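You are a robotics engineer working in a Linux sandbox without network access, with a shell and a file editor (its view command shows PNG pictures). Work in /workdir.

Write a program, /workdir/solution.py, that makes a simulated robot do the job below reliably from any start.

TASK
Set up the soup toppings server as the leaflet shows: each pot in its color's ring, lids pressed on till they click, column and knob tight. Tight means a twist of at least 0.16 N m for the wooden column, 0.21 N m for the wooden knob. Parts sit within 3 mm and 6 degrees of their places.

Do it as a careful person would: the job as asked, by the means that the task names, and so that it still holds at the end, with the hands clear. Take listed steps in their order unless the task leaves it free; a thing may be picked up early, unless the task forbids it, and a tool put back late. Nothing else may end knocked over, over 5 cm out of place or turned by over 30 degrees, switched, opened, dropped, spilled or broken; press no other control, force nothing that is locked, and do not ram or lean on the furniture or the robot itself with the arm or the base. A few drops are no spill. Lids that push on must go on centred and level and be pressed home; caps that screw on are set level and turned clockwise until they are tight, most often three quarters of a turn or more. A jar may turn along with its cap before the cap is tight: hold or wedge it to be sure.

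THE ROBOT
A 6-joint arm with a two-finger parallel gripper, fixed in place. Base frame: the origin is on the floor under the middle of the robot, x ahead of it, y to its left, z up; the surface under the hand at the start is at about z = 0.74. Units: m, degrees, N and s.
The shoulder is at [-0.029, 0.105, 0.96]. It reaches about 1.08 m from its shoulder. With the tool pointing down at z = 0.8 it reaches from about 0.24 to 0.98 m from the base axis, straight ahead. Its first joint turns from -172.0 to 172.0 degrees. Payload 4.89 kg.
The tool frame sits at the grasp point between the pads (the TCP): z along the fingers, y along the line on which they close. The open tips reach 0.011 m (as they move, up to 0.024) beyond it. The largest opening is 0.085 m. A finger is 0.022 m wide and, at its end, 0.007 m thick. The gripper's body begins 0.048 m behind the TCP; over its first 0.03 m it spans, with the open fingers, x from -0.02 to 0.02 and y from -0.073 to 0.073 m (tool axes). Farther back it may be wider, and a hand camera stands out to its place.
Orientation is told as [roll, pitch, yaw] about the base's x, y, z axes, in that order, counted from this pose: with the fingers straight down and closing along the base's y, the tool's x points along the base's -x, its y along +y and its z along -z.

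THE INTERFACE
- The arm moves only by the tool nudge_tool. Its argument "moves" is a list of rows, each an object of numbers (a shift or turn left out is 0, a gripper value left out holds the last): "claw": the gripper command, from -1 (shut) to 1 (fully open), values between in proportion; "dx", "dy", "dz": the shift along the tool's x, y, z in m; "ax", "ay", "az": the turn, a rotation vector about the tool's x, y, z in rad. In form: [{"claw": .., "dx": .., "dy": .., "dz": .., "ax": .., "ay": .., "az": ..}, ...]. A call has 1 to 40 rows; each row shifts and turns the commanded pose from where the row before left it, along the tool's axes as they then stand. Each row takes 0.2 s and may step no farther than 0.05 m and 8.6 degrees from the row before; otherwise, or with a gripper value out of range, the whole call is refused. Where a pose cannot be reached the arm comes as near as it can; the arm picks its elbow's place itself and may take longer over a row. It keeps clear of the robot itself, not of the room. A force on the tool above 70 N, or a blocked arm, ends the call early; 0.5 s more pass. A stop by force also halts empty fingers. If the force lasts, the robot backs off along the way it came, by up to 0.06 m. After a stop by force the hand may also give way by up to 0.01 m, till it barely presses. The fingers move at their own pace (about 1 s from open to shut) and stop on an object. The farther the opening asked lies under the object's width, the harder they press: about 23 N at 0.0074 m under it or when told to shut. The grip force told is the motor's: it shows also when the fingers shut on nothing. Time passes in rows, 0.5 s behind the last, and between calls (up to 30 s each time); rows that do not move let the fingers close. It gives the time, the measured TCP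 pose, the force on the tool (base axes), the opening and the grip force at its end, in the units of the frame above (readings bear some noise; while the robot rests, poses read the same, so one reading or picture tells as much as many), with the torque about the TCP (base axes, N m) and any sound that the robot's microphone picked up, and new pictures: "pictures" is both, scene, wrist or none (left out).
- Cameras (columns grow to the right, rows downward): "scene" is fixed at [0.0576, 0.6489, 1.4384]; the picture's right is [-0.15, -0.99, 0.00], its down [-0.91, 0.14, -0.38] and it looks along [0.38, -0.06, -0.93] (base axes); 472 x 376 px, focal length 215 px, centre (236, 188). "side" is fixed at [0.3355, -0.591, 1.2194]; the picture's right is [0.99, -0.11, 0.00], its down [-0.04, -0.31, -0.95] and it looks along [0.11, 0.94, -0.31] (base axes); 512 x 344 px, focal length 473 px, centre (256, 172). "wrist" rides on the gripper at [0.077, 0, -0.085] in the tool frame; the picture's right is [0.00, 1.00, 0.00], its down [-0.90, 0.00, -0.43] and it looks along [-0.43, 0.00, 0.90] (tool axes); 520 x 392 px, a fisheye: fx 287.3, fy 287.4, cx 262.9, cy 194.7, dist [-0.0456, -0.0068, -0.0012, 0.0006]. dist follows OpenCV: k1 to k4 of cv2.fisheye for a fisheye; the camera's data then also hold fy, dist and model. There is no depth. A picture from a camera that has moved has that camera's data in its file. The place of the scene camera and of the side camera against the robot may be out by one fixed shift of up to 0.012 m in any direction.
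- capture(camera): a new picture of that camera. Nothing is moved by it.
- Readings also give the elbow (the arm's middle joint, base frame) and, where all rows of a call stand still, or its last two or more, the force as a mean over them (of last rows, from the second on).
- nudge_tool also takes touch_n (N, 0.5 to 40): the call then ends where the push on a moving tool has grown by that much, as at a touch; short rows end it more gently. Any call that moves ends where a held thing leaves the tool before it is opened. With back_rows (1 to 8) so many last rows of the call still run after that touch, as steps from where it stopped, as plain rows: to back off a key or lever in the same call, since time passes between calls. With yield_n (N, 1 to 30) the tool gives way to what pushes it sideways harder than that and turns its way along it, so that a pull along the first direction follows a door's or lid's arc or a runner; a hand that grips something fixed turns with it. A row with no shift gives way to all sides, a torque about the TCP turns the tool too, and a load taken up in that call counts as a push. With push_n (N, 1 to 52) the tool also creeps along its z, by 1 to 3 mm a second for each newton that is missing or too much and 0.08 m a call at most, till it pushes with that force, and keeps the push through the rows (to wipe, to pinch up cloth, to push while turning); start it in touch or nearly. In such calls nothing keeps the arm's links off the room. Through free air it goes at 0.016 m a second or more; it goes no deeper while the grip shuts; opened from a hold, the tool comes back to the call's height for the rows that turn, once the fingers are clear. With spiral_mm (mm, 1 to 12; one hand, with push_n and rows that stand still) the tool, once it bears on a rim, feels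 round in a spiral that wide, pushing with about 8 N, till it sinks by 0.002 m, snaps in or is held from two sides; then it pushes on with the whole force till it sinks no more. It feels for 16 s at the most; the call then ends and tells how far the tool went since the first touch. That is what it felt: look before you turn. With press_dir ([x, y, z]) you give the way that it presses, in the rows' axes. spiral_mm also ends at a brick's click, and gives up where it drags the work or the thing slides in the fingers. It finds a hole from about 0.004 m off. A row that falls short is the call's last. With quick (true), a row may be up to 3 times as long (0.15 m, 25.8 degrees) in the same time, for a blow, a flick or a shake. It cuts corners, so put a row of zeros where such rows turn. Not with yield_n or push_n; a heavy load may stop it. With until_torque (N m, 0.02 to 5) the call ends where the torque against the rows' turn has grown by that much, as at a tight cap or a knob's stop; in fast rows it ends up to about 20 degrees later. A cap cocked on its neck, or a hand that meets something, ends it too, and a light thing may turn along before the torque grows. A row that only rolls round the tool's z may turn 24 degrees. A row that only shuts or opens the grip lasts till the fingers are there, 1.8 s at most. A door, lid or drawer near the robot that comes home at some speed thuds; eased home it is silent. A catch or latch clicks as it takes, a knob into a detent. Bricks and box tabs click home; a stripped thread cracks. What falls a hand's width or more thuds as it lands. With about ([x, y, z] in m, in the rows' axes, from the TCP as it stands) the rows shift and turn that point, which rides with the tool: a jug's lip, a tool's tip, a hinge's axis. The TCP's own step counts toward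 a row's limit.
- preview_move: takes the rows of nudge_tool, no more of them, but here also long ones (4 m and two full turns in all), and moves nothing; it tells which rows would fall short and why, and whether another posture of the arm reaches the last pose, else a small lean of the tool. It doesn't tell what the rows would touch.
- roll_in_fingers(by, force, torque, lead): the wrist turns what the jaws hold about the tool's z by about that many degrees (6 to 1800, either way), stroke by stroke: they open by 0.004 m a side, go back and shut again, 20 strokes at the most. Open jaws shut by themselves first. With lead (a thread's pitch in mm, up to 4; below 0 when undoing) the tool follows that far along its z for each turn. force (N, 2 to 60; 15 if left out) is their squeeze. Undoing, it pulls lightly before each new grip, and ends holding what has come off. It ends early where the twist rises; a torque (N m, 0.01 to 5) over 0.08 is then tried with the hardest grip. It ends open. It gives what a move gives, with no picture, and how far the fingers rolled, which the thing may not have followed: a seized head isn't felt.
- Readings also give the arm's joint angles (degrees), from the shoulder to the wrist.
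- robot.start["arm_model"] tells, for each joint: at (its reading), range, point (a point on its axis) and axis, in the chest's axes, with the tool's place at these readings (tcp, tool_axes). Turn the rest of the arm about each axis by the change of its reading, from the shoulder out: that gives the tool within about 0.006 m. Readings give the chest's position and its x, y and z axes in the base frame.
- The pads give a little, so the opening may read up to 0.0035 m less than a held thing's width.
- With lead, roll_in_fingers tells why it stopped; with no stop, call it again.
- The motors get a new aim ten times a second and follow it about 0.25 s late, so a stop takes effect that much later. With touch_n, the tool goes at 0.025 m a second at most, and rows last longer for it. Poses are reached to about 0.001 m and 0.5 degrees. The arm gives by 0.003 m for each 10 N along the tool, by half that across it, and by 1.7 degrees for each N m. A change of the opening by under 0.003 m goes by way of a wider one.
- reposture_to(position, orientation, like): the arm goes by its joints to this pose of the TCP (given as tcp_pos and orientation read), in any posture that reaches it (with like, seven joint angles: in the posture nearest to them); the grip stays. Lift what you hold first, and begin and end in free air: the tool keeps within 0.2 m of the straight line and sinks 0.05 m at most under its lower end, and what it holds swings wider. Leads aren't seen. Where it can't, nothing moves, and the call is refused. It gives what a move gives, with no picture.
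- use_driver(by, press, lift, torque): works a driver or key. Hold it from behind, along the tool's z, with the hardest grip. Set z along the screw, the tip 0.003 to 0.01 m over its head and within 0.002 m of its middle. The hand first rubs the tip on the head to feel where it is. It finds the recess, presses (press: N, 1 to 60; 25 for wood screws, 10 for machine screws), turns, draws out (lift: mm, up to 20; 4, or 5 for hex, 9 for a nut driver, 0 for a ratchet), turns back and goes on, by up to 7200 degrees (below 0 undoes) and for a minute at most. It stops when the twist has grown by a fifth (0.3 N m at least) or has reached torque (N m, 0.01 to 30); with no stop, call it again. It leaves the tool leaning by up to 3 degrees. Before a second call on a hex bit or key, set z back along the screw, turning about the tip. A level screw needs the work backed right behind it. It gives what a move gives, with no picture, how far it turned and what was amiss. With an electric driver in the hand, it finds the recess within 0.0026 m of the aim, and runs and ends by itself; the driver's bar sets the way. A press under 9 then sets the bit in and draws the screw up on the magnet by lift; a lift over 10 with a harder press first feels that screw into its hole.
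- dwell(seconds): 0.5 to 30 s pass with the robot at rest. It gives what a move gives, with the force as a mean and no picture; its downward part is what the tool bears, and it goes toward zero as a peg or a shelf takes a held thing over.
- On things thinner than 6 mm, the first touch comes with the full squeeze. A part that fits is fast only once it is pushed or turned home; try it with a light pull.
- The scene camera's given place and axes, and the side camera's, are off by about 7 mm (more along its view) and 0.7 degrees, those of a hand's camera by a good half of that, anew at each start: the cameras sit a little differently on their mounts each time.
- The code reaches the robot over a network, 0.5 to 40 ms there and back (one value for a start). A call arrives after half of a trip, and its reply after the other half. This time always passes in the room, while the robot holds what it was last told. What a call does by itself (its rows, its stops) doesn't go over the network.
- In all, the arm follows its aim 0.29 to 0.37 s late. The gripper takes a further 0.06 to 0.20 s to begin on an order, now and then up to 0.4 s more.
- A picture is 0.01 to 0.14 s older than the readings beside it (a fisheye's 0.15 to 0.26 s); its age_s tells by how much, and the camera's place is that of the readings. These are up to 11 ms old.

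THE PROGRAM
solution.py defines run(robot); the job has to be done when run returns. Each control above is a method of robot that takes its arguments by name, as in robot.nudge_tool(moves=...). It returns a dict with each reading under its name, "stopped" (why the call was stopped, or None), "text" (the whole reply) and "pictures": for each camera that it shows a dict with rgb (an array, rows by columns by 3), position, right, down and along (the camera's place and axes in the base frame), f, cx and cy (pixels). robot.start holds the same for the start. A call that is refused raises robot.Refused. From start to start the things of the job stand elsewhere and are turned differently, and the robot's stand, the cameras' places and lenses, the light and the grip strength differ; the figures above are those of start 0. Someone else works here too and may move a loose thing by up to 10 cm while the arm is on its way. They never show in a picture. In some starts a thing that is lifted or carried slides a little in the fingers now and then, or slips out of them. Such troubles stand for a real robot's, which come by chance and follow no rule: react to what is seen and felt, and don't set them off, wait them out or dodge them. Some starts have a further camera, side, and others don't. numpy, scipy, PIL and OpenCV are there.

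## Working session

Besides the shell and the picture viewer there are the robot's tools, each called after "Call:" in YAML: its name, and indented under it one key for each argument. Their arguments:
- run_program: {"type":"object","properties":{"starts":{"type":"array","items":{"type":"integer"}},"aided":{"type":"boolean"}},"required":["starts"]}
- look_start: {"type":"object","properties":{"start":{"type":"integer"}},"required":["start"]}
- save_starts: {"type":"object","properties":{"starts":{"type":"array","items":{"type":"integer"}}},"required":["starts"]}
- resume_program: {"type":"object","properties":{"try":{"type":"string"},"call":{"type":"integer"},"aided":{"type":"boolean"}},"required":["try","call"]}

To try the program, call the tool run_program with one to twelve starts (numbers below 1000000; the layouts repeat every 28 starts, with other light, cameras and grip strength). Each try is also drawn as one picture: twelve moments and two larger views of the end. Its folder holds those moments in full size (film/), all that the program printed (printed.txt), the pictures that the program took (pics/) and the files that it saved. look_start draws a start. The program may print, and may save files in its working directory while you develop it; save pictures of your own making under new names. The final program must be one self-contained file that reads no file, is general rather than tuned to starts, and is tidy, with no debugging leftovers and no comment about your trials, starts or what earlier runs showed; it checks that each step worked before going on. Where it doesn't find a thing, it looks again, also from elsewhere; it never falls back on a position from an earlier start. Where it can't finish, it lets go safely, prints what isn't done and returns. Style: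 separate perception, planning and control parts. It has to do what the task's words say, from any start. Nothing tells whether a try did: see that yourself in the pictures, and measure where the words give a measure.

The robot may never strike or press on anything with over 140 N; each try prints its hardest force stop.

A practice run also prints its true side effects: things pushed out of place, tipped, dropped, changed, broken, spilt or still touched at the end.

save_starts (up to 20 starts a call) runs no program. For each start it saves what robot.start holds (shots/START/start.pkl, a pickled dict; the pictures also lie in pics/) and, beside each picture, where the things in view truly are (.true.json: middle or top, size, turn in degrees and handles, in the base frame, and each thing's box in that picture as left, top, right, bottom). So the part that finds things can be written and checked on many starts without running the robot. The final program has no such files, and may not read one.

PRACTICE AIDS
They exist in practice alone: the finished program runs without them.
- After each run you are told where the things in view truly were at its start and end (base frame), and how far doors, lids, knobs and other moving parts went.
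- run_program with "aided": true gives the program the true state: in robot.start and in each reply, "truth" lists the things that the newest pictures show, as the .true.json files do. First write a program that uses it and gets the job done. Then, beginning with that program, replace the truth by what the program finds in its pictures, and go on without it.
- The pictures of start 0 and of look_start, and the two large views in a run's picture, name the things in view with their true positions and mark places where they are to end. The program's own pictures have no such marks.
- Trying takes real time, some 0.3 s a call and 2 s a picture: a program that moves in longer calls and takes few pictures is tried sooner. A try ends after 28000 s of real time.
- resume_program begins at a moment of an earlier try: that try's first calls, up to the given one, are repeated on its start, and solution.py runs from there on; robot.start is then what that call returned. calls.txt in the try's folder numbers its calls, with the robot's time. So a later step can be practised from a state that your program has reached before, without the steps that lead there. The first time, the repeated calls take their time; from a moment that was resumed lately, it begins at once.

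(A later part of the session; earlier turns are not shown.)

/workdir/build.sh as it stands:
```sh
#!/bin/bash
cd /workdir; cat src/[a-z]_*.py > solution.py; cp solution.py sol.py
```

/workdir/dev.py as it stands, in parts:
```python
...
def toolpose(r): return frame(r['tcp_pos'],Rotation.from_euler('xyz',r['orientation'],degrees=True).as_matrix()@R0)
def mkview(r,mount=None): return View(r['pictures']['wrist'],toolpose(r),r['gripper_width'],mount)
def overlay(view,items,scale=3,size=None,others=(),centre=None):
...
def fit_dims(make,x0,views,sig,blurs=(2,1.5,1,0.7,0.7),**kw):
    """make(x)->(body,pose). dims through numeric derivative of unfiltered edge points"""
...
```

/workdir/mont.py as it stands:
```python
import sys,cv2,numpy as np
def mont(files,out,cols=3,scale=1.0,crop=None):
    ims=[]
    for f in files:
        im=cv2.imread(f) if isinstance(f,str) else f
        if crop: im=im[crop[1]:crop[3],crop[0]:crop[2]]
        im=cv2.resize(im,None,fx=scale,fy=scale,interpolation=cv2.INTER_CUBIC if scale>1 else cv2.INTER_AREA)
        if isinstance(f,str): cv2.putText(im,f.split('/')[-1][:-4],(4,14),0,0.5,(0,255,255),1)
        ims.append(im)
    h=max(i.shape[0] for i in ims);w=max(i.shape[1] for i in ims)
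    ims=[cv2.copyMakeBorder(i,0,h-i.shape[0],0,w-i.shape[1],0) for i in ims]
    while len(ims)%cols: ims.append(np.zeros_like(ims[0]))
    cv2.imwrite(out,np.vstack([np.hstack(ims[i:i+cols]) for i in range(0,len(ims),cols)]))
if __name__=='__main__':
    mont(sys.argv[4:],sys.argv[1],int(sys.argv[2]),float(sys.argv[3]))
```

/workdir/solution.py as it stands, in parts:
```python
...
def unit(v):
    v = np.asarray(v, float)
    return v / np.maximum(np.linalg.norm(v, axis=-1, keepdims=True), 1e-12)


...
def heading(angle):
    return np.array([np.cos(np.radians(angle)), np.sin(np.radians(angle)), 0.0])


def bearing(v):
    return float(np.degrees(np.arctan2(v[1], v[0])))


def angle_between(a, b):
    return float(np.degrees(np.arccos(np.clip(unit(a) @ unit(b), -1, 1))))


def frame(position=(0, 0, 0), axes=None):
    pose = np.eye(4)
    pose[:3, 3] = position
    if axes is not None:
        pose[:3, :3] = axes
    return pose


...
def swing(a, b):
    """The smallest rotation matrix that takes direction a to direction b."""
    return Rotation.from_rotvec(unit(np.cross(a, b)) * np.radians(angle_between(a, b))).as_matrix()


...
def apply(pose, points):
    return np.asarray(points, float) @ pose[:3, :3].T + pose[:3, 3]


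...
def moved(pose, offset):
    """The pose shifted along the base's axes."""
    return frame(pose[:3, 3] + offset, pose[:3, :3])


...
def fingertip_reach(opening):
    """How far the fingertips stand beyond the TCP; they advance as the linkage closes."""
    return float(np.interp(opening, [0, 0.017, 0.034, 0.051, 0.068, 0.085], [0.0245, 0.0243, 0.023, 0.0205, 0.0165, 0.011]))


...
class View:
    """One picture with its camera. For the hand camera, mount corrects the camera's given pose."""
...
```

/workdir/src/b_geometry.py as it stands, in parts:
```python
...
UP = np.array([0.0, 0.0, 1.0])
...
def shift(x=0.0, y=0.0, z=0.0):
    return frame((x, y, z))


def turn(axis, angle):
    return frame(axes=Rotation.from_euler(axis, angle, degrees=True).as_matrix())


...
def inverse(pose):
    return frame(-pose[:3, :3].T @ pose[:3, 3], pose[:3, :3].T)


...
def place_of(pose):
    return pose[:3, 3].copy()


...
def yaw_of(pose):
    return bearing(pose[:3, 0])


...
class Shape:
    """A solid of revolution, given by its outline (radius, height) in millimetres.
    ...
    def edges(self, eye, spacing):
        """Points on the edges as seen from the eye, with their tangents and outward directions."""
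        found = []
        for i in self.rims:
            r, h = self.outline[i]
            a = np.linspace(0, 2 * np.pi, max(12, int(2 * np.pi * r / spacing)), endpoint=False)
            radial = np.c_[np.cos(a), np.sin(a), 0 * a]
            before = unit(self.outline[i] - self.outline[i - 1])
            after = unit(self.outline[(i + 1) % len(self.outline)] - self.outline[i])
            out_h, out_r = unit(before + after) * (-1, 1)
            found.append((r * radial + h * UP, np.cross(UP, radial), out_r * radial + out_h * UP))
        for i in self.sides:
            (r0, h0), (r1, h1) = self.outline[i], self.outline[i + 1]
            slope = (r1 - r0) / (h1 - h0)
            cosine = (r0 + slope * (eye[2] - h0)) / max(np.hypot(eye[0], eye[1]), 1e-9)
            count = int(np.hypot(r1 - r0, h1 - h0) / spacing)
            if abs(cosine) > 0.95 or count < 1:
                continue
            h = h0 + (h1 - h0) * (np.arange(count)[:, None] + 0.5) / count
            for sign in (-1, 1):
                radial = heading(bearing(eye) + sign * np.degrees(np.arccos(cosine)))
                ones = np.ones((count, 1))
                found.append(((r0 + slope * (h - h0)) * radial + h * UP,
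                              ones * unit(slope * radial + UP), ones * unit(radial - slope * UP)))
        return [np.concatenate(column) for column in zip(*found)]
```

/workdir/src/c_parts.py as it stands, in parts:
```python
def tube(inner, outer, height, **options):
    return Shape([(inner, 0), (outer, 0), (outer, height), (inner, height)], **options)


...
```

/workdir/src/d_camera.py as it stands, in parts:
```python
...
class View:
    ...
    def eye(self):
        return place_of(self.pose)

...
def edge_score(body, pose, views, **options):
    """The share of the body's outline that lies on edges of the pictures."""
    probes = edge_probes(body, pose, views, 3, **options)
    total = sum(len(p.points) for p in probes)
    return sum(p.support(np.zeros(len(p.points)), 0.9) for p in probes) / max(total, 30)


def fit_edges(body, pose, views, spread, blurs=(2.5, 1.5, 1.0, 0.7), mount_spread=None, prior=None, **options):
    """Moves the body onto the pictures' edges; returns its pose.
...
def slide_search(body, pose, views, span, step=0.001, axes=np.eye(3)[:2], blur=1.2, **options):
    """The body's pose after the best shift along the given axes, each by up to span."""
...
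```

```bash
cd /workdir; cat > /tmp/c.py <<'E'
from dev import *
import time
L=pickle.load(open('runs/005_start0/log.pkl','rb'))
for n,r in L[:41:3]:
    v=mkview(r);m=inverse(v.tool)@v.given
    print(n,np.round(m[:3,3]*1000,2),np.round(Rotation.from_matrix(m[:3,:3]).as_euler('zyx',degrees=True),2),r['pictures']['wrist']['age_s'])
V=[mkview(r,pickle.load(open('/tmp/mount0.pkl','rb'))) for n,r in L if n=='server']
def make(x):
    X,Y,Z,yaw,rr,ri,ro,h,R,sr,so,si,sh=x
    body=[(tube(ri,ro,h),turn('z',60*k)@shift(rr/1000)) for k in range(6)]
    body+=[(Shape([(0,-18),(R,-18),(R,0),(0,0)],rims=[2],sides=[]),np.eye(4))]
    body+=[(tube(si,so,sh,rims=[2,3]),turn('z',90+120*k)@shift(sr/1000)) for k in range(3)]
    return body,shift(X/1000,Y/1000,Z/1000)@turn('z',yaw)
x=np.array([419.1,556.85,760.9,40.9,73.3,25.8,28.6,10,113,98.3,8.5,5.5,29.])
for it in range(2):
    body,pose=make(x);t=time.time()
    pose=fit_edges(body,pose,V,[.005,.005,.005,0,0,5],(1,.7),mount_spread=(0.004,0.5));print(time.time()-t)
    x[:3]=place_of(pose)*1000;x[3]=yaw_of(pose)
    x,s=fit_dims(make,x,V,[3]*13,(1,.7,.7))
    m=V[0].mount
    print(np.round(x,2),np.round(place_of(m)*1000,2),np.round(Rotation.from_matrix(m[:3,:3]).as_rotvec(degrees=True),2))
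body,pose=make(x)
for v in V:
    q=fit_edges(body,pose,[v],[.005,.005,.005,0,0,5],(1.5,1,.7))
    print(np.round((place_of(q)-place_of(pose))*1000,2),round(yaw_of(q)-yaw_of(pose),2),round(edge_score(body,pose,[v]),2),round(edge_score(body,q,[v]),2))
pickle.dump(V[0].mount,open('/tmp/mount0.pkl','wb'))
mont([overlay(V[i],[(body,pose)],2.6,760) for i in (6,10)],'v/a.png',2)
E
time python3 - < /tmp/c.py
```

```text
server [ 76.87   0.09 -84.47] [ 9.002e+01 -2.548e+01  2.000e-02] 0.182
server [ 7.690e+01  6.000e-02 -8.444e+01] [ 9.001e+01 -2.548e+01  4.000e-02] 0.188
server [ 77.06  -0.23 -84.72] [ 8.999e+01 -2.548e+01 -5.000e-02] 0.184
server [ 7.694e+01 -6.000e-02 -8.418e+01] [ 8.999e+01 -2.548e+01  7.000e-02] 0.187
lid [ 7.651e+01  3.000e-02 -8.461e+01] [ 8.991e+01 -2.549e+01 -8.000e-02] 0.172
pot [ 76.67   0.12 -84.23] [ 8.996e+01 -2.556e+01 -1.000e-02] 0.185
dish [ 76.76   0.28 -84.31] [ 8.994e+01 -2.555e+01 -3.000e-02] 0.187
column [ 7.644e+01 -5.000e-02 -8.432e+01] [ 8.995e+01 -2.550e+01 -7.000e-02] 0.187
knob [ 76.94   0.21 -84.58] [ 9.001e+01 -2.556e+01 -5.000e-02] 0.195
spoon [ 7.659e+01  7.000e-02 -8.434e+01] [ 8.993e+01 -2.556e+01 -5.000e-02] 0.182
claw [ 77.08  -0.   -84.07] [ 9.001e+01 -2.550e+01 -6.000e-02] 0.192
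claw [ 77.08  -0.   -84.07] [ 9.001e+01 -2.550e+01 -6.000e-02] 0.198
claw [ 77.08  -0.   -84.07] [ 9.001e+01 -2.550e+01 -6.000e-02] 0.19
claw [ 77.08  -0.   -84.07] [ 9.001e+01 -2.550e+01 -6.000e-02] 0.184
2.1769039630889893
[419.17 556.85 760.9   40.8   73.19  25.77  29.5   11.68 113.08  98.28
   8.55   6.2   29.15] [ 3.05  0.8  -2.55] [-0.34  0.07 -0.17]
1.1357333660125732
[419.17 556.86 760.96  40.97  73.18  25.76  29.5   11.68 113.06  98.26
   8.55   6.2   29.13] [ 2.87  0.82 -2.57] [-0.34  0.15 -0.32]
[ 0.06 -0.08 -0.17] 0.03 0.68 0.68
[ 0.11 -0.12 -0.4 ] -0.0 0.68 0.69
[-0.15  0.06 -0.19] -0.01 0.7 0.7
[ 0.04 -0.13 -0.1 ] -0.06 0.68 0.68
[-0.14  0.08  0.25] -0.02 0.68 0.68
[ 0.02  0.12 -0.18] 0.02 0.7 0.71
[-0.21 -0.29  0.32] -0.01 0.66 0.67
[0.09 0.09 0.14] -0.03 0.71 0.72
[ 0.    0.15 -0.2 ] 0.03 0.69 0.69
[ 0.05 -0.13 -0.07] 0.01 0.72 0.72
[-0.06 -0.15  0.03] 0.05 0.68 0.69
[0.03 0.12 0.28] 0.0 0.7 0.72
real	0m28.717s
user	0m28.022s
sys	0m0.805s
```

View /workdir/v/a.png

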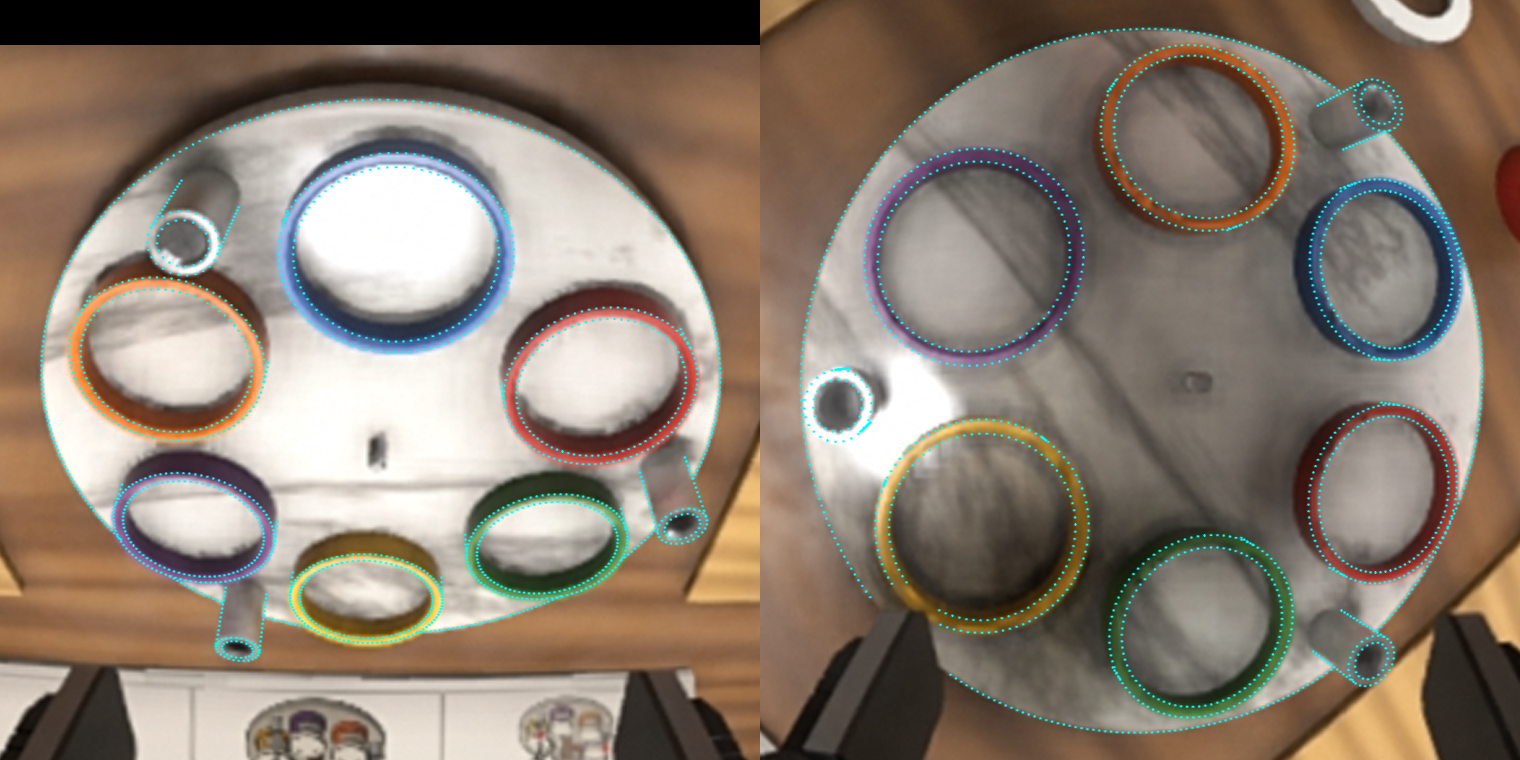

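```bash
cd /workdir; python3 - <<'E'
import re
s=open('src/b_geometry.py').read()
s=s.replace("out_r * radial + out_h * UP))","out_r * radial + abs(out_h) * UP))")
open('src/b_geometry.py','w').write(s)
E
./build.sh; sed -i 's/^for n,r in L\[:41:3\]/for n,r in []/; s/^for v in V:/for v in []:/' /tmp/c.py; python3 - < /tmp/c.py
cat > /tmp/d.py <<'E'
from dev import *
L=pickle.load(open('runs/005_start0/log.pkl','rb'))
M=pickle.load(open('/tmp/mount0.pkl','rb'))
def views(name): return [mkview(r,M) for n,r in L if n==name]
ims=[]
def do(name,shape,p0,x0,sz=(.003),scale=3,span=0.008):
    V=views(name)
    def make(x): return [(shape(*x[3:]),np.eye(4))],shift(*(x[:3]/1000))
    x=np.r_[np.array(p0)*1000,x0]
    b,p=make(x);p=slide_search(b,p,V,span);x[:3]=place_of(p)*1000
    for bl in [(3,2,1.5,1),(1,.7,.7)]:
        x,s=fit_dims(make,x,V,[3,3,0.3]+[2]*len(x0),bl,contrast=5)
    print(name,np.round(x,2),'\n   ',np.round(s,2))
    for v in V[1:]: ims.append(overlay(v,[make(x)],scale,480))
do('lid',lambda ri,ro,h,w:Shape([(26,0),(ro,0),(ro,h),(w,h),(w,h-2),(26,h-2)],rims=[1,2,3]),[.352,.376,.74],[26,29.5,11.5,18.5],scale=3.6)
do('dish',lambda hole,rb,ro,h,ri,rf,hf:Shape([(hole,0),(rb,0),(ro,h),(ri,h),(rf,hf),(hole,hf)],rims=[2,3,4,5],sides=[]),[.652,.441,.748],[3.5,32,49,22,46,29,3],scale=2.5)
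do('column',lambda r,h,sr,sh:Shape([(0,0),(r,0),(r,h),(sr,h),(sr,sh),(0,sh)]),[.697,.345,.748],[12,105,2.7,119],span=0.012)
do('knob',lambda r0,h0,h1,r1,h2,r2,h3:Shape([(0,0),(r0,0),(r0,h0),(r1,h1),(r1,h2),(r2,h3),(0,h3)]),[.822,.238,.74],[9,20,25,14,38,10,43],scale=4.5,span=0.012)
mont(ims,'v/a.png',4)
E
python3 - < /tmp/d.py
```

```text
2.089172124862671
[419.17 556.88 762.79  40.74  73.23  25.95  29.52   9.66 112.14  98.16
   8.54   6.19  27.4 ] [ 3.2   1.31 -2.39] [-0.23  0.03 -0.11]
2.010307550430298
[419.15 556.84 762.92  40.96  73.23  25.93  29.52   9.52 112.07  98.22
   8.56   6.19  27.14] [ 2.86  0.38 -2.49] [-0.44  0.15 -0.31]
lid [351.93 376.23 739.86  26.    28.55  10.69  17.61] 
    [0.06 0.05 0.21 2.   0.05 0.24 0.06]
dish [651.72 441.74 748.05   3.37  32.    50.17  22.18  50.16  29.99   5.14] 
    [0.05 0.04 0.29 0.16 2.   0.68 0.31 0.7  0.07 0.34]
column [699.84 346.87 748.08  12.19 104.74   2.29 120.75] 
    [0.09 0.07 0.27 0.06 0.35 0.1  0.51]
knob [825.41 240.94 740.05   8.81  19.48  26.89  13.86  40.79   9.06  46.14] 
    [0.08 0.06 0.26 0.15 1.38 0.5  0.06 0.32 0.09 0.34]
```

View /workdir/v/a.png

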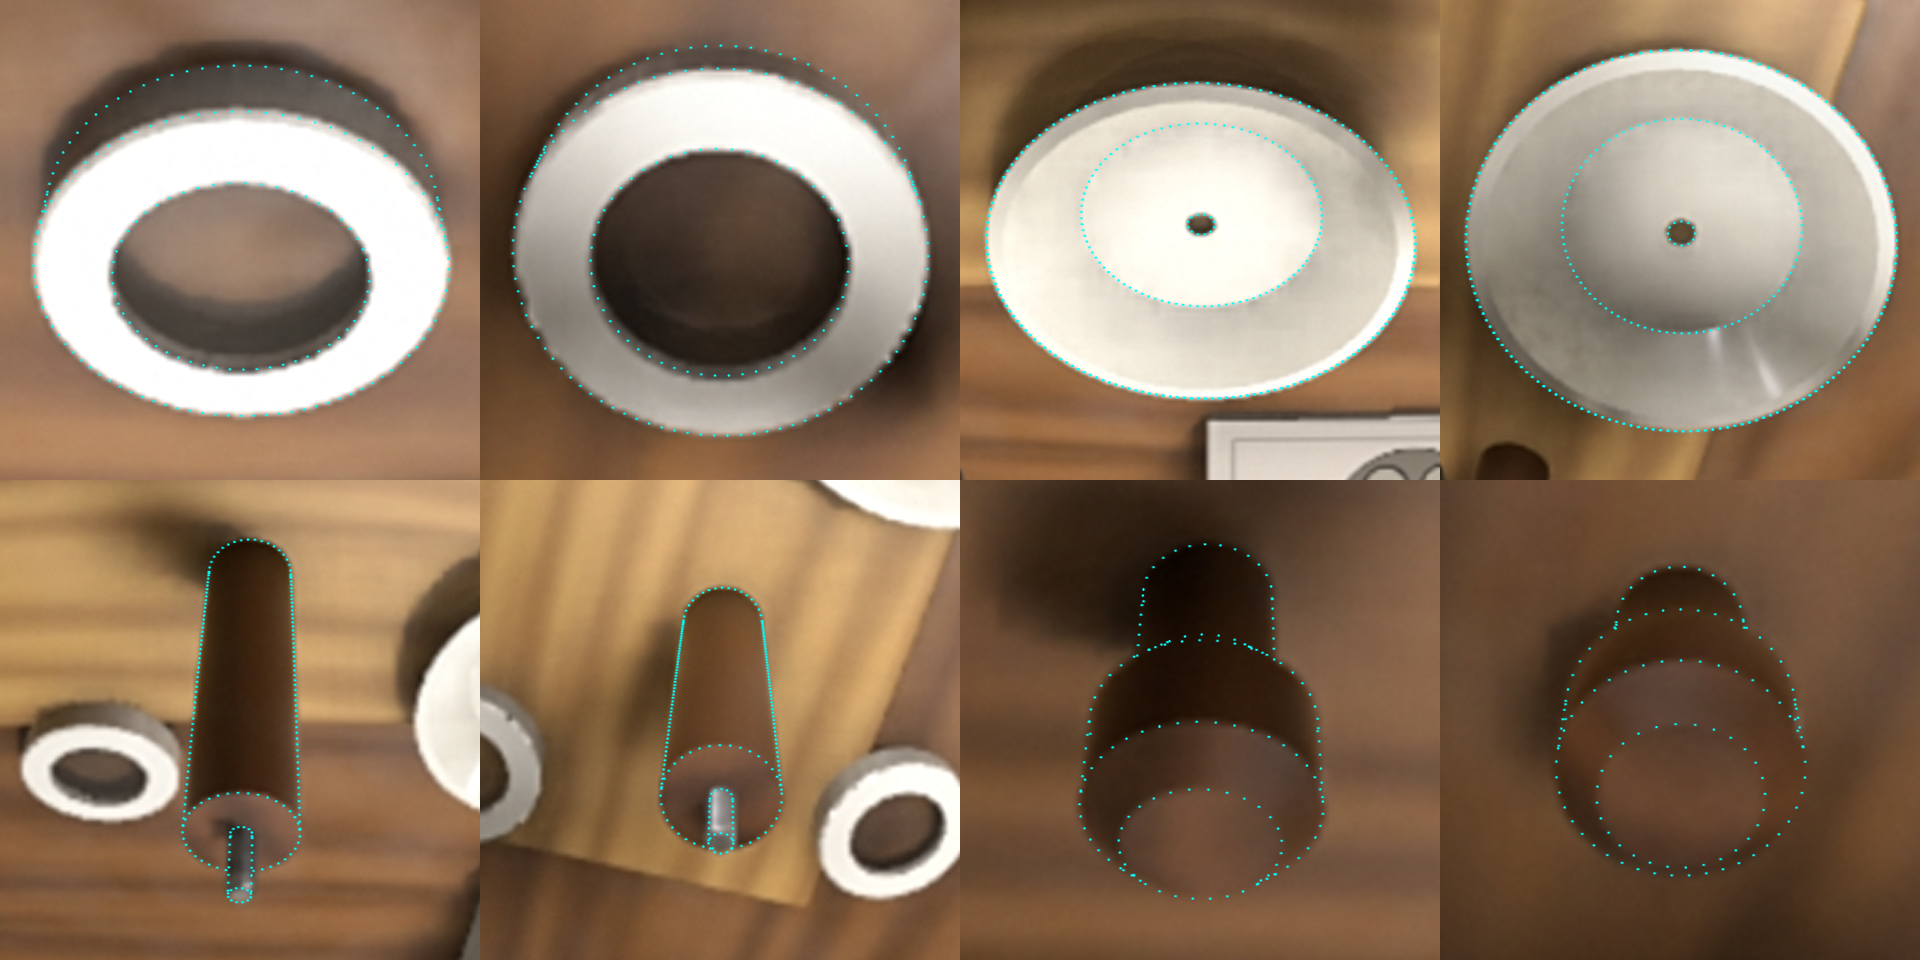

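```bash
cd /workdir
cat > src/g_kinematics.py <<'E'

# ======================================================================================
# Planning: reach and clearance
# ======================================================================================

POINTING_DOWN = frame(axes=np.diag([-1.0, 1.0, -1.0]))


def tool_pose(position, yaw, pitch=0.0, roll=0.0):
    """A tool pose that points down, then leans about its own y (pitch) and x (roll).

    With pitch 0 the hand camera stands behind the TCP and looks along the yaw.
    """
    return frame(position) @ turn("z", yaw) @ POINTING_DOWN @ turn("y", pitch) @ turn("x", roll)


class Kinematics:
    """The arm's build, taken from the robot's own model."""

    def __init__(self, start):
        model = start["arm_model"]
        chest = frame(start["chest position"], np.array(start["chest axes"]).T)
        points, axes = apply(chest, model["point"]), np.array(model["axis"]) @ chest[:3, :3].T
        tcp = apply(chest, model["tcp"])
        across = axes[1]
        in_plane = lambda v: np.linalg.norm(v - (v @ across) * across)
        self.origin = np.r_[points[0, :2], points[1, 2]]
        self.upper, self.lower = in_plane(points[3] - points[1]), in_plane(points[4] - points[3])
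        self.offset = (points[5] - self.origin) @ across
        self.side = (points[5] - points[4]) @ across
        self.link = in_plane(points[5] - points[4])
        self.hand = (points[5] - tcp) @ axes[6] * -1
        self.roll_limit = min(np.abs(model["range"][6]))

    def posture(self, pose):
        """(how far the arm is from stretched out or folded, the last joint's angle, the wrist's points)."""
        z = pose[:3, 2]
        centre = place_of(pose) - self.hand * z
        span = centre - self.origin
        radius = max(np.hypot(span[0], span[1]), self.offset + 1e-3)
        pan = bearing(span) - np.degrees(np.arcsin(self.offset / radius))
        across = heading(pan + 90)
        link = unit(np.cross(z, across))
        wrist = centre - self.link * link
        distance = np.linalg.norm(wrist - self.offset * across - self.origin)
        spare = min(self.upper + self.lower - distance, distance - 0.2)
        roll = np.degrees(np.arctan2(pose[:3, 1] @ link, -pose[:3, 0] @ link))
        return spare, float(roll), np.array([centre, wrist, wrist - self.side * across])

    def reaches(self, pose, spare=0.008, roll_margin=5.0):
        room, roll, _ = self.posture(pose)
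        return room >= spare and abs(roll) <= self.roll_limit - roll_margin

    def between(self, a, b, share):
        """The pose part of the way from a to b, with the wrist rolling the way that its joint allows."""
        position = place_of(a) + share * (place_of(b) - place_of(a))
        z = unit(a[:3, 2] + share * (b[:3, 2] - a[:3, 2]))
        pose = frame(position, swing(a[:3, 2], z) @ a[:3, :3])
        roll_a, roll_b = self.posture(a)[1], self.posture(b)[1]
        return pose @ turn("z", roll_a + share * (roll_b - roll_a) - self.posture(pose)[1])

E
cat > src/i_control.py <<'E'

# ======================================================================================
# Control
# ======================================================================================

FULL_OPENING = 0.085


class Arm:
    """Moves the tool by absolute poses, and keeps the newest readings."""

    MAX_ROWS = 40

    def __init__(self, robot):
        self.robot = robot
        self.kinematics = Kinematics(robot.start)
        self.reading = robot.start
        self.aim = self.pose
        self.mount = np.eye(4)

    @property
    def pose(self):
        axes = Rotation.from_euler("xyz", self.reading["orientation"], degrees=True).as_matrix()
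        return frame(self.reading["tcp_pos"], axes) @ POINTING_DOWN

    @property
    def opening(self):
        return self.reading["gripper_width"]

    @property
    def force(self):
        return np.array(self.reading.get("mean force", self.reading["force"]), float)

    def call(self, name, **arguments):
        self.reading = getattr(self.robot, name)(**arguments)
        return self.reading

    def rows_to(self, target, step=0.045, twist=7.5):
        """The rows that lead from the present aim to the target."""
        kin = self.kinematics
        roll = abs(kin.posture(target)[1] - kin.posture(self.aim)[1])
        count = int(np.ceil(max(np.linalg.norm(place_of(target) - place_of(self.aim)) / step, roll / twist,
                                angle_between(target[:3, 2], self.aim[:3, 2]) / twist, 1)))
        while True:
            poses = [self.aim] + [kin.between(self.aim, target, (i + 1) / count) for i in range(count)]
            steps = [inverse(a) @ b for a, b in zip(poses, poses[1:])]
            turns = [Rotation.from_matrix(s[:3, :3]).as_rotvec() for s in steps]
            if np.degrees(np.linalg.norm(turns, axis=1).max()) <= twist + 0.5:
                return [dict(zip(("dx", "dy", "dz", "ax", "ay", "az"), map(float, np.r_[place_of(s), t])))
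                        for s, t in zip(steps, turns)]
            count += 1

    def move(self, *targets, step=0.045, twist=7.5, opening=None, rest=0, pictures="none", **options):
        """Goes through the targets; returns why it was stopped, or None."""
        rows = []
        for target in targets:
            rows += self.rows_to(target, step, twist)
            self.aim = target
        rows += [{} for _ in range(rest)]
        if opening is not None:
            rows[0]["claw"] = self.claw(opening)
        while rows:
            batch, rows = rows[:self.MAX_ROWS], rows[self.MAX_ROWS:]
            self.call("nudge_tool", moves=batch, pictures="none" if rows else pictures, **options)
            if self.reading["stopped"]:
                self.aim = self.pose
                return self.reading["stopped"]
        return None

    @staticmethod
    def claw(opening):
        return float(np.clip(2 * opening / FULL_OPENING - 1, -1, 1))

    def set_opening(self, opening, pictures="none"):
        self.call("nudge_tool", moves=[{"claw": self.claw(opening)}], pictures=pictures)
        return self.opening

    def view(self):
        """The hand camera's picture of the present moment."""
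        if "wrist" in (self.reading.get("pictures") or {}):
            picture = self.reading["pictures"]["wrist"]
        else:
            picture = self.robot.capture(camera="wrist")["pictures"]["wrist"]
        return View(picture, self.pose, self.opening, self.mount)

E
./build.sh; python3 - <<'E'
from dev import *
L=pickle.load(open('runs/005_start0/log.pkl','rb'))
k=Kinematics(pickle.load(open('shots/0/start.pkl','rb')));print(vars(k))
for n,r in L[:30:3]:
    s,roll,_=k.posture(toolpose(r));j=r['joint angles']
    print(round(s,4),round(k.upper+k.lower-np.sqrt(k.upper**2+k.lower**2+2*k.upper*k.lower*np.cos(np.radians(j[3]))),4),round(roll,1),j)
a=tool_pose([.3,.5,.9],-100,10);b=tool_pose([.5,.2,.9],170,-20,5);print(np.abs(k.between(a,b,1)-b).max())
print(tool_pose([0,0,0],0,-20)[:3,2],tool_pose([0,0,0],0,0,20)[:3,2])
E
cat > exp_head.py <<'E'

import pickle
class LogRobot:
    def __init__(s,r): s.r=r; s.start=r.start; s.Refused=r.Refused; s.log=[]; s.n=0
    def __getattr__(s,name):
        def f(**kw):
            d=getattr(s.r,name)(**kw); s.n+=1
            s.log.append((name,kw,d))
            if name not in('capture','preview_move'):
                std=('t:','tcp_pos','orientation','force','mean force','ft_torque','gripper_w','grasp_f','joint','elbow','chest')
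                extra=[l for l in d['text'].split('\n') if not l.startswith(std)]
                o={k:v for k,v in kw.items() if k not in('moves','pictures')}
                print(f"#{s.n} t{d['t']} {name[:5]} {o if o else ''} {d['tcp_pos']} {d['orientation']} F{d.get('mean force',d['force'])} T{d['ft_torque']} w{d['gripper_width']} g{d['grasp_force']}",'PIC' if d.get('pictures') else '',d['stopped'] or '',extra or '')
            return d
        return f
def run(robot):
    r=LogRobot(robot)
    try: experiment(r)
    finally: pickle.dump(r.log,open('log.pkl','wb'))
E
cat > exp.sh <<'E'
#!/bin/bash
cd /workdir; ./build.sh; cat exp_head.py $1 >> solution.py
E
chmod +x exp.sh; cat > e1.py <<'E'
def experiment(r):
    a=Arm(r)
    S=shift(.41916,.55686,.762)@turn('z',40.9)
    T=lambda x,y,z,yaw=45,p=0,ro=0: tool_pose([x,y,z],yaw,p,ro)
    a.move(T(.25,.33,.80))
    for w in [.085,.07,.058,.049,.024,0.004]:
        a.move(T(.25,.33,.74+fingertip_reach(w)+.006),opening=w,rest=4)
        a.move(T(.25,.33,.74),touch_n=2,step=.002)
        a.move(moved(a.aim,.01*UP))
    print('pot')
    a.move(T(.25,.33,.9),T(.172,.669,.88),opening=.075)
    a.move(T(.172,.669,.796),rest=2,pictures='wrist')
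    a.set_opening(0,'wrist')
    a.move(T(.172,.669,.86),rest=3,pictures='wrist')
    P=apply(S,[.0732,0,0])
    a.move(T(P[0],P[1],.86),T(P[0],P[1],.825),rest=2,pictures='wrist')
    a.move(T(P[0],P[1],.805),touch_n=4,step=.002,pictures='wrist')
    a.call('dwell',seconds=.5)
    a.set_opening(.065)
    a.move(T(P[0],P[1],.87),rest=2,pictures='wrist')
    print('lid')
    a.move(T(.352,.3762,.87),opening=.075)
    a.move(T(.352,.3762,.7415+fingertip_reach(.058)),rest=2,pictures='wrist')
    a.set_opening(0,'wrist')
    a.move(T(.352,.3762,.86),rest=3,pictures='wrist')
    a.move(T(P[0],P[1],.86),T(P[0],P[1],.835),rest=2,pictures='wrist')
    a.move(T(P[0],P[1],.815),touch_n=3,step=.002,pictures='wrist')
    for i in range(8):
        a.move(moved(a.aim,-.0015*UP),rest=2)
        if a.force[2]>35: break
    a.view()
    a.set_opening(.07)
    a.move(T(P[0],P[1],.87),rest=2,pictures='wrist')
E
./exp.sh e1.py
```

```text
{'origin': array([ 6.020e-02, -8.800e-05,  9.601e-01]), 'upper': np.float64(0.4249903193080557), 'lower': np.float64(0.39202237856690736), 'offset': np.float64(0.133954155358166), 'side': np.float64(0.1269372650774904), 'link': np.float64(1.1881626050484921e-05), 'hand': np.float64(0.24204630999385238), 'roll_limit': np.float64(175.0)}
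0.1357 0.2298 0.6 [45.4, 27.2, 0.0, 88.2, 115.2, 89.9, 0.6]
0.1948 0.2918 131.2 [41.0, 21.9, 0.0, 100.1, 128.7, 82.8, 131.2]
0.3009 0.3995 0.9 [46.0, 19.1, 0.0, 118.7, 162.7, 90.7, 0.9]
0.1968 0.2962 -128.2 [52.9, 25.2, 0.0, 100.9, 135.5, 102.1, -128.2]
0.2467 0.3383 -7.5 [37.4, 28.6, 0.0, 108.4, 121.8, 92.2, -7.5]
0.226 0.3156 3.1 [48.4, 27.2, 0.0, 104.4, 116.7, 89.1, 3.1]
-0.0251 0.0671 -16.1 [28.4, 58.0, 0.0, 46.8, 90.5, 94.4, -16.1]
-0.0241 0.0632 -22.6 [21.4, 51.7, 0.0, 45.4, 83.0, 96.2, -22.7]
-0.072 0.0222 -32.4 [11.7, 68.9, 0.0, 26.8, 83.1, 98.3, -32.4]
-0.0892 0.0001 19.9 [60.0, 73.2, 0.0, 2.1, 62.9, 86.5, 19.9]
1.3877787807814457e-16
[ 0.34202014  0.         -0.93969262] [ 0.         -0.34202014 -0.93969262]
```

Call:
run_program:
  starts: [0]

```text
start 0: the program ran to its end; ended at 69 s after 45 calls; force stops 0; side effects: none; picture: runs/006_start0/film.png
truly, at the start (base frame, m): marble server middle [0.419, 0.557, 0.765], turned 41.0 degrees; cheese pot middle [0.172, 0.669, 0.772], turned 142.0 degrees; chives pot middle [0.105, 0.827, 0.77], turned 116.0 degrees; bacon pot middle [0.272, 0.447, 0.764], turned 160.0 degrees; croutons pot middle [0.012, 0.594, 0.764], turned 95.0 degrees; carrot pot middle [0.237, 0.988, 0.764], turned 36.0 degrees; onion pot middle [0.079, 0.538, 0.764], turned -89.0 degrees; topping spoon middle [0.219, 0.863, 0.806], turned -45.0 degrees; topping spoon middle [0.279, 0.803, 0.806], turned -45.0 degrees; topping spoon middle [0.339, 0.743, 0.806], turned -45.0 degrees; cracker dish middle [0.652, 0.441, 0.759], turned 150.0 degrees; pot lid middle [0.378, 0.265, 0.746], turned 154.0 degrees; pot lid middle [0.352, 0.376, 0.746], turned -63.0 degrees; pot lid middle [0.561, 0.219,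 0.754], turned -119.0 degrees; pot lid middle [0.522, 0.356, 0.754], turned 50.0 degrees; pot lid middle [0.792, 0.363, 0.751], turned 43.0 degrees
truly, at the end (base frame, m): marble server middle [0.419, 0.557, 0.765], turned 41.0 degrees; cheese pot middle [0.475, 0.605, 0.786], turned 143.0 degrees; chives pot middle [0.105, 0.827, 0.77], turned 116.0 degrees; bacon pot middle [0.272, 0.447, 0.764], turned 160.0 degrees; croutons pot middle [0.012, 0.594, 0.764], turned 95.0 degrees; carrot pot middle [0.237, 0.988, 0.764], turned 36.0 degrees; onion pot middle [0.079, 0.538, 0.764], turned -89.0 degrees; topping spoon middle [0.219, 0.863, 0.806], turned -45.0 degrees; topping spoon middle [0.279, 0.803, 0.806], turned -45.0 degrees; topping spoon middle [0.339, 0.743, 0.806], turned -45.0 degrees; cracker dish middle [0.652, 0.441, 0.759], turned 150.0 degrees; pot lid middle [0.378, 0.265, 0.746], turned 154.0 degrees; pot lid middle [0.475, 0.605, 0.808], turned -60.0 degrees; pot lid middle [0.561, 0.219, 0.754], turned -119.0 degrees; pot lid middle [0.522, 0.356, 0.754], turned 50.0 degrees; pot lid middle [0.792, 0.363, 0.751], turned 43.0 degrees
.01, 0.0] w0.0496 g22.6   
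#27 t42.1 nudge  [0.476, 0.6045, 0.811] [0.0, -0.1, 44.8] F[-0.13, 0.17, -0.03] T[0.01, -0.02, 0.01] w0.0657 g0.0   
#28 t43.6 nudge  [0.4751, 0.6037, 0.8695] [0.1, 0.4, 44.8] F[0.18, -0.32, 0.46] T[-0.01, 0.04, 0.02] w0.0657 g0.0 PIC  
lid
#29 t45.4 nudge  [0.351, 0.3755, 0.8704] [0.1, -0.1, 44.9] F[0.5, 0.8, 0.6] T[-0.04, 0.02, 0.0] w0.0755 g0.1   
#30 t47.1 nudge  [0.3515, 0.3737, 0.7615] [0.1, 0.1, 44.9] F[0.31, 0.38, -0.1] T[0.01, -0.02, 0.0] w0.0755 g0.1 PIC  
#31 t49.0 nudge  [0.3515, 0.3738, 0.7616] [0.0, 0.1, 44.9] F[-0.11, -0.04, 0.18] T[-0.03, -0.02, 0.02] w0.0565 g22.8 PIC  
#32 t50.8 nudge  [0.3514, 0.3732, 0.8615] [0.1, 0.1, 44.9] F[-0.4, -0.56, 0.43] T[0.01, -0.02, -0.02] w0.0565 g22.7 PIC  
#33 t53.3 nudge  [0.4748, 0.6032, 0.8354] [0.1, 0.2, 45.0] F[0.15, 0.01, -0.21] T[0.0, 0.0, 0.01] w0.0565 g22.1 PIC  
#34 t55.7 nudge {'touch_n': 3} [0.474, 0.6041, 0.8242] [0.1, 0.3, 45.0] F[0.4, -0.2, -0.8] T[-0.05, 0.03, 0.02] w0.0565 g22.8 PIC stopped in row 9: the force on the tool changed by as much as was asked; the commanded pose now lies on the row's line, as far along as the tool got ['heard: snap', "stopped in row 9: the force on the tool changed by as much as was asked; the commanded pose now lies on the row's line, as far along as the tool got"]
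#35 t57.0 nudge  [0.4745, 0.6039, 0.824] [0.2, 0.3, 45.1] F[-2.41, -1.57, 3.02] T[-0.03, 0.06, 0.01] w0.0565 g22.3   
#36 t58.2 nudge  [0.4744, 0.6039, 0.8239] [0.1, 0.2, 45.1] F[-1.84, -1.38, 3.18] T[-0.05, 0.0, 0.02] w0.0565 g22.6   
#37 t59.5 nudge  [0.4745, 0.6041, 0.8238] [-0.1, 0.2, 45.0] F[-2.29, -4.71, 7.79] T[-0.11, 0.02, -0.05] w0.0565 g22.5   
#38 t60.7 nudge  [0.4745, 0.6041, 0.8237] [0.0, 0.2, 45.0] F[-4.03, -5.88, 12.3] T[-0.11, 0.0, -0.06] w0.0565 g22.6   
#39 t61.9 nudge  [0.4746, 0.604, 0.8235] [-0.1, 0.1, 45.0] F[-4.27, -6.32, 14.12] T[-0.12, 0.02, -0.06] w0.0565 g22.4   
#40 t63.2 nudge  [0.4745, 0.6039, 0.8231] [-0.1, -0.1, 45.0] F[-2.05, -4.83, 16.76] T[-0.1, -0.03, -0.04] w0.0565 g22.6   
#41 t64.4 nudge  [0.4749, 0.6046, 0.8216] [-0.1, 0.0, 44.9] F[-0.6, -5.56, 16.38] T[-0.11, -0.01, -0.1] w0.0565 g22.5   
#42 t65.7 nudge  [0.475, 0.6046, 0.8215] [0.1, 0.0, 45.0] F[-3.48, -4.0, 17.78] T[-0.06, 0.03, -0.03] w0.0571 g22.8   
#44 t67.4 nudge  [0.4749, 0.6046, 0.8207] [0.1, 0.0, 45.0] F[-0.27, -0.26, 0.55] T[0.02, 0.0, 0.03] w0.07 g0.1   
#45 t68.8 nudge  [0.4748, 0.6061, 0.8699] [0.1, 0.0, 45.0] F[-0.42, -0.56, 0.27] T[0.0, 0.02, -0.05] w0.07 g0.2 PIC
```

```bash
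cd /workdir; d=$(ls -d runs/* | tail -1); head -22 $d/printed.txt | grep -v "^#.*nudge  \[0.2[45]"; python3 mont.py v/a.png 4 0.9 $(ls $d/pics/*wrist.png | tail -n +2)
```

```text
#3 t5.6 nudge {'touch_n': 2} [0.2507, 0.3304, 0.7508] [-0.1, 0.0, 45.0] F[-0.1, -0.6, 0.0] T[0.03, 0.01, -0.04] w0.085 g0.1  stopped in row 6: the force on the tool changed by as much as was asked; the commanded pose now lies on the row's line, as far along as the tool got ["stopped in row 6: the force on the tool changed by as much as was asked; the commanded pose now lies on the row's line, as far along as the tool got"]
#6 t9.6 nudge {'touch_n': 2} [0.2486, 0.3295, 0.7562] [-0.1, 0.0, 45.0] F[0.6, -0.3, 2.1] T[0.01, 0.02, -0.01] w0.0703 g0.2  stopped in row 5: the force on the tool changed by as much as was asked; the commanded pose now lies on the row's line, as far along as the tool got ["stopped in row 5: the force on the tool changed by as much as was asked; the commanded pose now lies on the row's line, as far along as the tool got"]
#9 t13.6 nudge {'touch_n': 2} [0.2506, 0.3297, 0.7593] [-0.1, 0.0, 45.0] F[0.0, 0.3, 0.4] T[0.0, -0.03, 0.0] w0.0581 g0.0  stopped in row 5: the force on the tool changed by as much as was asked; the commanded pose now lies on the row's line, as far along as the tool got ["stopped in row 5: the force on the tool changed by as much as was asked; the commanded pose now lies on the row's line, as far along as the tool got"]
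#12 t17.6 nudge {'touch_n': 2} [0.2501, 0.3307, 0.7612] [0.2, 0.3, 45.1] F[-0.6, -0.3, 1.9] T[-0.01, -0.03, -0.01] w0.0491 g0.0  stopped in row 5: the force on the tool changed by as much as was asked; the commanded pose now lies on the row's line, as far along as the tool got ["stopped in row 5: the force on the tool changed by as much as was asked; the commanded pose now lies on the row's line, as far along as the tool got"]
#15 t21.7 nudge {'touch_n': 2} [0.2505, 0.3299, 0.7641] [0.1, -0.4, 45.1] F[-0.7, 0.0, 0.4] T[0.02, 0.05, 0.02] w0.0246 g0.1  stopped in row 5: the force on the tool changed by as much as was asked; the commanded pose now lies on the row's line, as far along as the tool got ["stopped in row 5: the force on the tool changed by as much as was asked; the commanded pose now lies on the row's line, as far along as the tool got"]
#18 t25.8 nudge {'touch_n': 2} [0.2493, 0.3298, 0.7642] [-0.1, 0.0, 45.1] F[-0.1, -0.6, 0.5] T[0.05, 0.0, 0.0] w0.0049 g0.1  stopped in row 6: the force on the tool changed by as much as was asked; the commanded pose now lies on the row's line, as far along as the tool got ["stopped in row 6: the force on the tool changed by as much as was asked; the commanded pose now lies on the row's line, as far along as the tool got"]
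pot
#20 t29.5 nudge  [0.1721, 0.6713, 0.8834] [-0.2, 0.0, 44.8] F[0.6, -0.2, -0.4] T[-0.01, 0.01, 0.02] w0.0746 g0.1   
#21 t30.9 nudge  [0.1719, 0.6709, 0.7968] [0.0, -0.1, 44.8] F[0.17, 0.12, -0.58] T[-0.01, -0.01, 0.0] w0.0746 g0.1 PIC  
```

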